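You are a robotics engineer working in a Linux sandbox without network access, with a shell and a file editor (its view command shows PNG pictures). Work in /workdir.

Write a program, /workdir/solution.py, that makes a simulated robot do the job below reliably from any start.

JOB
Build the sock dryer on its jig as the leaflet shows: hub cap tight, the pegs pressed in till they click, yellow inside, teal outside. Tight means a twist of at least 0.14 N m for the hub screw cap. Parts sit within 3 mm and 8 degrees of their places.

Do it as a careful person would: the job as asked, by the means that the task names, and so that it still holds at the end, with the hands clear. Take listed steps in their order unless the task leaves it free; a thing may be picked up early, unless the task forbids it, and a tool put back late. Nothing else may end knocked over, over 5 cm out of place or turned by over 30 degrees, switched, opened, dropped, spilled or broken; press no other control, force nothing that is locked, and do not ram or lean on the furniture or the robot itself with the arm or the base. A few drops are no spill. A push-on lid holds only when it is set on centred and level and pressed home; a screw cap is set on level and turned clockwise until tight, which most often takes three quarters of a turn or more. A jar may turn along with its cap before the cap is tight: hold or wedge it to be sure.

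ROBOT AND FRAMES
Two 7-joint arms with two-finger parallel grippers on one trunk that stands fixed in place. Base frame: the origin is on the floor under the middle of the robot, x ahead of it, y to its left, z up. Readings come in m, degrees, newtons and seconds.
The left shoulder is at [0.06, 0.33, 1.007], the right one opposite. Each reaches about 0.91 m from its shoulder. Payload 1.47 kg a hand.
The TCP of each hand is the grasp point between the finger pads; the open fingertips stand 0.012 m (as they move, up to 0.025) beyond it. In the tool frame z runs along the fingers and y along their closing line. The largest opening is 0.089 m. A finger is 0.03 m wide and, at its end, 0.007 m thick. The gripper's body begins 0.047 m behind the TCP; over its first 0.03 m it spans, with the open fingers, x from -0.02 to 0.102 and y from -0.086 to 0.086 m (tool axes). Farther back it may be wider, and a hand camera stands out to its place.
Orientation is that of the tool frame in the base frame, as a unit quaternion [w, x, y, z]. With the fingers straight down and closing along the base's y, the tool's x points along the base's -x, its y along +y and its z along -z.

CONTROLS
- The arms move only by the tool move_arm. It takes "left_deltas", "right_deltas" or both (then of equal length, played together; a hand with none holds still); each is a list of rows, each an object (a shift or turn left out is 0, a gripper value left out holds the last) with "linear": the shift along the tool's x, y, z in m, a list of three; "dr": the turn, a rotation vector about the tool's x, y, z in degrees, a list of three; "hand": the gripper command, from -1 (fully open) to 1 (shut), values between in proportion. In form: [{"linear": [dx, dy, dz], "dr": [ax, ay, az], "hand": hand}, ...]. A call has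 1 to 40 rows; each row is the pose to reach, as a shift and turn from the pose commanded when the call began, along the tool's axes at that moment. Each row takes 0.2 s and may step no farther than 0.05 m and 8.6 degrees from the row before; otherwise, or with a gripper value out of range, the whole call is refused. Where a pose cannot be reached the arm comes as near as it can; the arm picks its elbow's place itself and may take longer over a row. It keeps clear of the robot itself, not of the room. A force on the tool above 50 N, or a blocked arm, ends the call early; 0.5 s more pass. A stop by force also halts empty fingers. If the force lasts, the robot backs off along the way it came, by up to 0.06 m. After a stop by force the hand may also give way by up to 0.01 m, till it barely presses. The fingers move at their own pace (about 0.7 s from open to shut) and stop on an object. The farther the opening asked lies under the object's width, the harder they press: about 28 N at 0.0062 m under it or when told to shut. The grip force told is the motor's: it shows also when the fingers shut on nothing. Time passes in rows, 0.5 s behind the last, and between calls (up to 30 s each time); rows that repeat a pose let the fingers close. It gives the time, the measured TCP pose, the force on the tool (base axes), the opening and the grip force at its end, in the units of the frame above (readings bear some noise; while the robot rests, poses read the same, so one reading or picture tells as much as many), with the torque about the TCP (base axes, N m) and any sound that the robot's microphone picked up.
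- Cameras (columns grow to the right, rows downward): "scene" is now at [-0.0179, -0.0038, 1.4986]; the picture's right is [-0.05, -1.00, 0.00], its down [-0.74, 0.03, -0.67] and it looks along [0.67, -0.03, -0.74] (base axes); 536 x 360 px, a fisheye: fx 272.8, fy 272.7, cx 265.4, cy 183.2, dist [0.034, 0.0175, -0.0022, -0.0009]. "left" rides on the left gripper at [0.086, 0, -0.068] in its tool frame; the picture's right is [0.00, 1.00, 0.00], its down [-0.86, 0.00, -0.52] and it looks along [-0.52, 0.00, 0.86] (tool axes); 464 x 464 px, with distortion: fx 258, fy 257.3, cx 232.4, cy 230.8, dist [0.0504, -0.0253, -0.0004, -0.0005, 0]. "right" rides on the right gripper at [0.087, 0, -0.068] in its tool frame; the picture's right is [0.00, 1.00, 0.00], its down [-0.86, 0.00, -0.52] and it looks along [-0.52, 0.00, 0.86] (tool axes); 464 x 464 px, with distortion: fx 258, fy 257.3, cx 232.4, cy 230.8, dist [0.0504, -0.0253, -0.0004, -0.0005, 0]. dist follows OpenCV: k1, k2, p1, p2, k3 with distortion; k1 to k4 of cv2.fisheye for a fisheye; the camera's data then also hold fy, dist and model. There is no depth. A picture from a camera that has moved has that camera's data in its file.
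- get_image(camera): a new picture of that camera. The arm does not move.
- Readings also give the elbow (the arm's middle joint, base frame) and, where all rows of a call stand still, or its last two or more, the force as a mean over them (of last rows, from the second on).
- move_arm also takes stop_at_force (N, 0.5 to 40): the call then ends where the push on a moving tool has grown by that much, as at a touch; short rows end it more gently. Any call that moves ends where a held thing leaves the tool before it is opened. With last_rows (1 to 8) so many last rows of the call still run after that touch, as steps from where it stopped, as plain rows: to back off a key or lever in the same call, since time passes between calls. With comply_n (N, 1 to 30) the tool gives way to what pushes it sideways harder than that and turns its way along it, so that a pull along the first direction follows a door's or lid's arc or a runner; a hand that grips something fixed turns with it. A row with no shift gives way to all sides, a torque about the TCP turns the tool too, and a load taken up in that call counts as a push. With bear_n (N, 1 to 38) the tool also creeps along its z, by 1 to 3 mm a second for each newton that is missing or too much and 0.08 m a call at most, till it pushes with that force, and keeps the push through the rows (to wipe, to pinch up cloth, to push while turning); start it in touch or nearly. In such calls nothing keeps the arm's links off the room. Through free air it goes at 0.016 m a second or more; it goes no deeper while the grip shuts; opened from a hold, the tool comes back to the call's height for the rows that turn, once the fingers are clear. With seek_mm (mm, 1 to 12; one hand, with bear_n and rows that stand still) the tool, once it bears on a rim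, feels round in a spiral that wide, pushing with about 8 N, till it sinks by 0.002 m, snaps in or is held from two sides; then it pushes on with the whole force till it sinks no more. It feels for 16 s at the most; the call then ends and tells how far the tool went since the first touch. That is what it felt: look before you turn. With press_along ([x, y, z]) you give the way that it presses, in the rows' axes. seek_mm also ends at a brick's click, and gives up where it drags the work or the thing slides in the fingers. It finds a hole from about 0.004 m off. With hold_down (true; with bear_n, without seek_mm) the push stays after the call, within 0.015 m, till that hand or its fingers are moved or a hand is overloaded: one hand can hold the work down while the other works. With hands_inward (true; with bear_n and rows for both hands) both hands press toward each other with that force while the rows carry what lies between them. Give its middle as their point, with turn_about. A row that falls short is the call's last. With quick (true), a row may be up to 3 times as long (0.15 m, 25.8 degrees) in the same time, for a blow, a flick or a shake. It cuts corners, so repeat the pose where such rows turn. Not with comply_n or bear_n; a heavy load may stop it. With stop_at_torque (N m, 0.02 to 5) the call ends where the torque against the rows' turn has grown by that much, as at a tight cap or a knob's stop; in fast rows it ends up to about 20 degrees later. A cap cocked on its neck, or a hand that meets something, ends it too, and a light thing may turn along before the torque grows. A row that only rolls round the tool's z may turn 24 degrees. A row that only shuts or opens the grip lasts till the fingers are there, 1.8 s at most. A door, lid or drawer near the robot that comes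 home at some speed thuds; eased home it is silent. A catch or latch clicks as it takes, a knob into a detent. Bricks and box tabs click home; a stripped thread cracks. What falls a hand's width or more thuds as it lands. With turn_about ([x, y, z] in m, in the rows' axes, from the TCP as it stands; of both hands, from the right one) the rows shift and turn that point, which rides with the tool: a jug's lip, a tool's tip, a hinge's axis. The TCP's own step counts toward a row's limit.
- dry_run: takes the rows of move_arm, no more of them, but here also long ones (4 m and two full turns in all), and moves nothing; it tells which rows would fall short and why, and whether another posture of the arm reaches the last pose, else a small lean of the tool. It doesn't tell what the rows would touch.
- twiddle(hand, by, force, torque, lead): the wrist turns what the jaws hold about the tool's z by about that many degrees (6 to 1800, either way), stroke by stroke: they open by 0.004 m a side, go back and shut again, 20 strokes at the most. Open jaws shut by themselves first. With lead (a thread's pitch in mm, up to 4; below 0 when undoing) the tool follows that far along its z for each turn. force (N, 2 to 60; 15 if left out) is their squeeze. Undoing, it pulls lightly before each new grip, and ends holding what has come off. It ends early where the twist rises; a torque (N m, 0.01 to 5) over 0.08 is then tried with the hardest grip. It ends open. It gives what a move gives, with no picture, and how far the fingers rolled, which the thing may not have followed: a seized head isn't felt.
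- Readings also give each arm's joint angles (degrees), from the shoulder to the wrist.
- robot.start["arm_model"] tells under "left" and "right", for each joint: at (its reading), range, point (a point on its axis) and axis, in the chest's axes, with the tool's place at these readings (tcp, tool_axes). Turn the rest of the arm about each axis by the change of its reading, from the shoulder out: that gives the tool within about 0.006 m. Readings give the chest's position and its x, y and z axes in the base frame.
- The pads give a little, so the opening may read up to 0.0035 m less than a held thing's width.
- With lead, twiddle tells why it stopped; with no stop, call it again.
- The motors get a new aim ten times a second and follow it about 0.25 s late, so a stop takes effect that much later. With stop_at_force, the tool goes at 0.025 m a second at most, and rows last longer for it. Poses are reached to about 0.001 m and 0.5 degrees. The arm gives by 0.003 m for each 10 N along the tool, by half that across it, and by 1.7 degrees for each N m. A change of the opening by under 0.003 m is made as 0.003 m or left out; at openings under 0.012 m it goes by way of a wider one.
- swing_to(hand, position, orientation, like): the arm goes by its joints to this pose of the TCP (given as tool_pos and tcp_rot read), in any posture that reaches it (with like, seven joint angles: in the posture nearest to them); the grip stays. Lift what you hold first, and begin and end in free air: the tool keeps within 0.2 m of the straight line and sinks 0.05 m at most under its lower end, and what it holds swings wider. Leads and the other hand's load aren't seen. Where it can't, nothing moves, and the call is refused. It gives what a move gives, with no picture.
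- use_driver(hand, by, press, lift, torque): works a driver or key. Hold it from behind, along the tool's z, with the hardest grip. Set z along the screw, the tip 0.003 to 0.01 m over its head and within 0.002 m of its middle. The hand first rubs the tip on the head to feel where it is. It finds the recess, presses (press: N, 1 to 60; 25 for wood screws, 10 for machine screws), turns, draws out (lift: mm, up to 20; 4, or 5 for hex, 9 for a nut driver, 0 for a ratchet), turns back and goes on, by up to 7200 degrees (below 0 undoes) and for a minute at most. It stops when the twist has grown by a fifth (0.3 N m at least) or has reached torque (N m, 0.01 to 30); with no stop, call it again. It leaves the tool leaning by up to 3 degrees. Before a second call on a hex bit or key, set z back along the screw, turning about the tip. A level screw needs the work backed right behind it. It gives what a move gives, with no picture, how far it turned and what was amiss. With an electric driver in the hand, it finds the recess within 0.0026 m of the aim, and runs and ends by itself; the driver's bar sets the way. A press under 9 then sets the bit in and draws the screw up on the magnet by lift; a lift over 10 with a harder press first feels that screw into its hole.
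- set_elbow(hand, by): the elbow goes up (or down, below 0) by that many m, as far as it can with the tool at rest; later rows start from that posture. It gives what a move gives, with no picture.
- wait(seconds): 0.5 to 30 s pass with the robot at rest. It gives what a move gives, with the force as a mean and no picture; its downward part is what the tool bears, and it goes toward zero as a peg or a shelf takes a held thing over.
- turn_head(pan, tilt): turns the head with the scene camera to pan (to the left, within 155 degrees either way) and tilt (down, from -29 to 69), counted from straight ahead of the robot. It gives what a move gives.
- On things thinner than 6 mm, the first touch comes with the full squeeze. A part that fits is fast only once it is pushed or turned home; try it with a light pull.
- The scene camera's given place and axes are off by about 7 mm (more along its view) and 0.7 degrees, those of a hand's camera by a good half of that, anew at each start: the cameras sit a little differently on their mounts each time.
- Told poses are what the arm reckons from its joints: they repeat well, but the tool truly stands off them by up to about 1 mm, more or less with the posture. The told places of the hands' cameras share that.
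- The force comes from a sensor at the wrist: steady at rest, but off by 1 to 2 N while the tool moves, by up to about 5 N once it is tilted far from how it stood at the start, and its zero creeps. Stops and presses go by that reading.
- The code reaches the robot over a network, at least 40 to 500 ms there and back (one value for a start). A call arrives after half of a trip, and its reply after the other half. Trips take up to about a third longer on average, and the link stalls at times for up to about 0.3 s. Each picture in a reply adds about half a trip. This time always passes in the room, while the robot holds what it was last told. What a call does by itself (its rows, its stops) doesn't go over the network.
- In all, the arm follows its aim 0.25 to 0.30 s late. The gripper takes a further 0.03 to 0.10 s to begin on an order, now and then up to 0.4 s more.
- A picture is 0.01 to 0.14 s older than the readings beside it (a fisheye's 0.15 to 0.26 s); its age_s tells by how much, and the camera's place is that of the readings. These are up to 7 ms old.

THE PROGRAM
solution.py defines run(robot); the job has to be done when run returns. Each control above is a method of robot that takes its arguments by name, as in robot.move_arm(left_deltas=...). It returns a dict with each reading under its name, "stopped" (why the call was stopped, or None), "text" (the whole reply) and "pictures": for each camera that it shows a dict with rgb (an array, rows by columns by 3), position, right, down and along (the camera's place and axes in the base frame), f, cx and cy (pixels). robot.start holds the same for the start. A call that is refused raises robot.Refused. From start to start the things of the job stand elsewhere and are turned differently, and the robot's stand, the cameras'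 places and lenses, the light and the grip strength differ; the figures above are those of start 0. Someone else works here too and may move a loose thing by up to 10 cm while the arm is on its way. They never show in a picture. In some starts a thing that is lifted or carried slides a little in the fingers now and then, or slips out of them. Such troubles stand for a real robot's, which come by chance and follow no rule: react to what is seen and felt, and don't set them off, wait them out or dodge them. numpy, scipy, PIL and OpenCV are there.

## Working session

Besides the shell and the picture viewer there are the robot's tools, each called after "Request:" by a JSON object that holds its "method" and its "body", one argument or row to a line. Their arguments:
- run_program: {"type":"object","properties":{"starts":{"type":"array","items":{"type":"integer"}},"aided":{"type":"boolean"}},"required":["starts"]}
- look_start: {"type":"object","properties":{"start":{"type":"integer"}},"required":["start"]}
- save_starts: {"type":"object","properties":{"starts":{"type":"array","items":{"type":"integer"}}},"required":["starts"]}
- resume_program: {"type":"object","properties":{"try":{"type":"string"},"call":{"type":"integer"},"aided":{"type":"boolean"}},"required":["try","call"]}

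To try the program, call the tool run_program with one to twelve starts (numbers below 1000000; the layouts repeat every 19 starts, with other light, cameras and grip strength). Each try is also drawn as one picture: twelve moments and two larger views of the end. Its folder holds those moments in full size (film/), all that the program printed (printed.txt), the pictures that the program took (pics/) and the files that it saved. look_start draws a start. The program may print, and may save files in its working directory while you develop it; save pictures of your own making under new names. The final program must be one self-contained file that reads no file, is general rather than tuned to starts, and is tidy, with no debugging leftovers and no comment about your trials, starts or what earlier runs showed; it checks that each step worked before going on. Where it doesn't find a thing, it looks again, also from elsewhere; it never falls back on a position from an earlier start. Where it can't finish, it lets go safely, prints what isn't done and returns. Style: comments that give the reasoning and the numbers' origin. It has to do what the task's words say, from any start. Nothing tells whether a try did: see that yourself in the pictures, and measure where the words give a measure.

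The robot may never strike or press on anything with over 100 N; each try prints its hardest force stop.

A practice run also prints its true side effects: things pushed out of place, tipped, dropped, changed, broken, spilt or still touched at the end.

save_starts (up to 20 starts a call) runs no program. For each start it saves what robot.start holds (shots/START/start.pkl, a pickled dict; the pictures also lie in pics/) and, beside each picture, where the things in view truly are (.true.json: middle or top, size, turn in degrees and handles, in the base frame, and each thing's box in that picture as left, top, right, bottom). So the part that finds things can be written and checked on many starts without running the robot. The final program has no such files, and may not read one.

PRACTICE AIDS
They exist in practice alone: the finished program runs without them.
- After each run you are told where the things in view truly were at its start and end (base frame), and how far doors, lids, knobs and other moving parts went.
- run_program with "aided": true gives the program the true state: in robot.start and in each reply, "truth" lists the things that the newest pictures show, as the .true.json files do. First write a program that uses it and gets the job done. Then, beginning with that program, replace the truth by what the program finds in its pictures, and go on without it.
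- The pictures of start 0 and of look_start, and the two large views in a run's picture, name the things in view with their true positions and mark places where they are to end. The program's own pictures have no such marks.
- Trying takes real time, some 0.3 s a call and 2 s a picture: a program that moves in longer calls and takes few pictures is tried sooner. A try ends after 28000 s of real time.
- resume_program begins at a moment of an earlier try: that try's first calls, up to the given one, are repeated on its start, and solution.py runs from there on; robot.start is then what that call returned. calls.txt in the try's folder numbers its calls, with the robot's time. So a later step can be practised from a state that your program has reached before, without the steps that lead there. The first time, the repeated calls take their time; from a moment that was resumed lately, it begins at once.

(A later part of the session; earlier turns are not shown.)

View /tmp/ends.png

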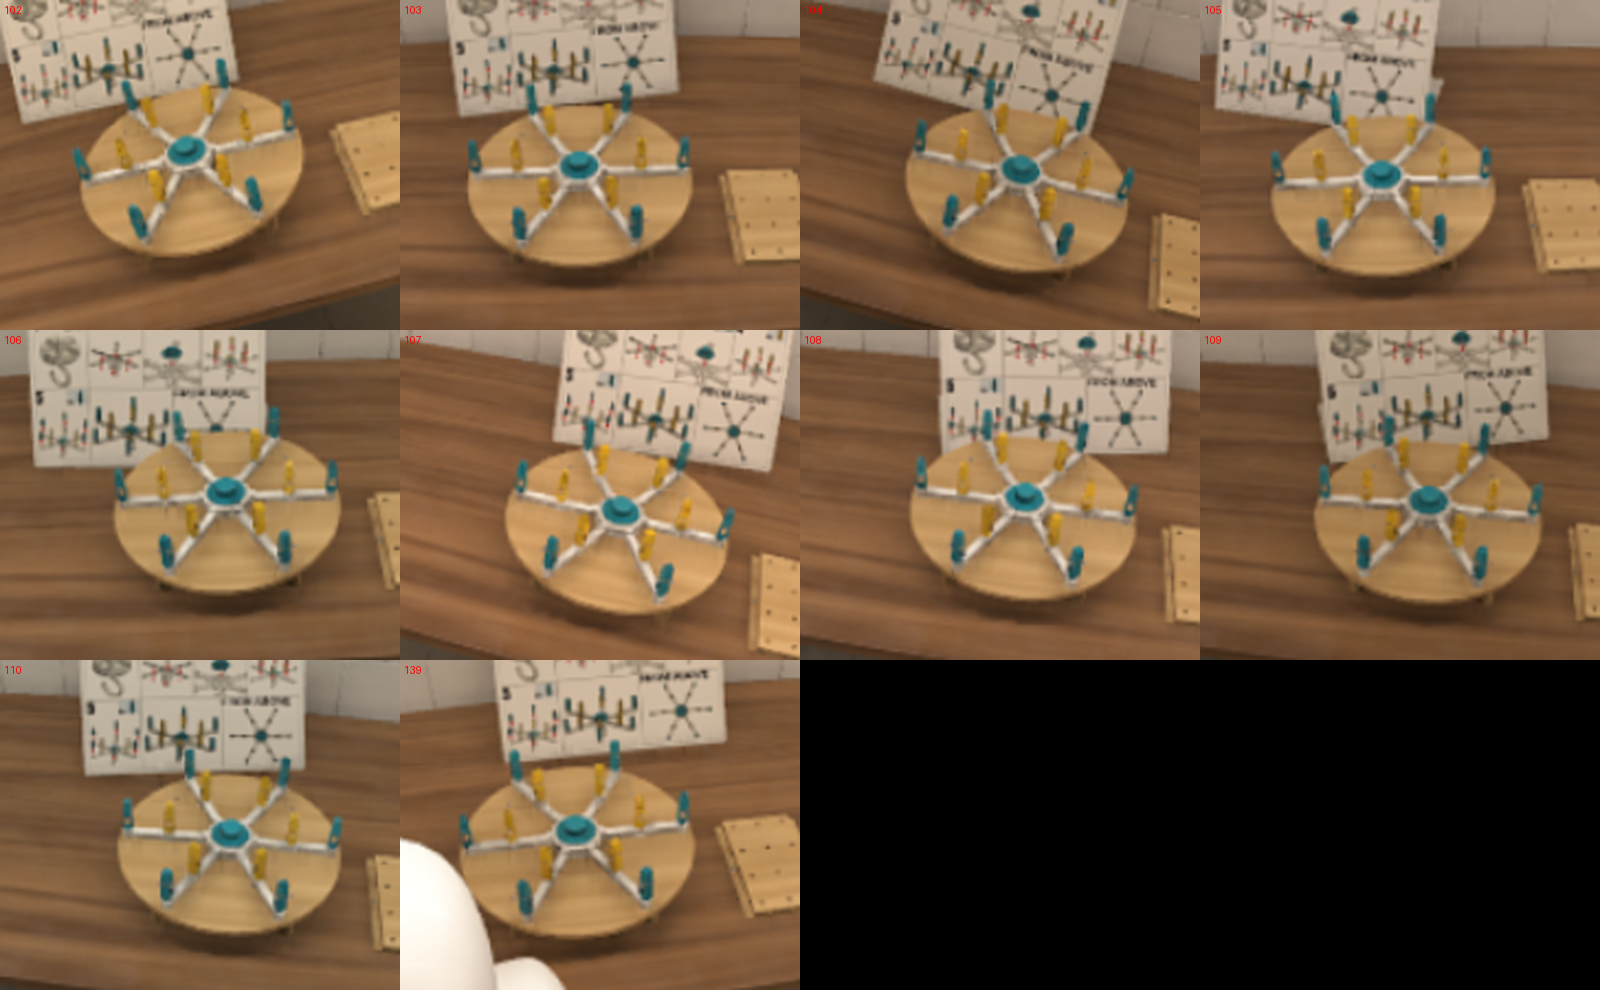

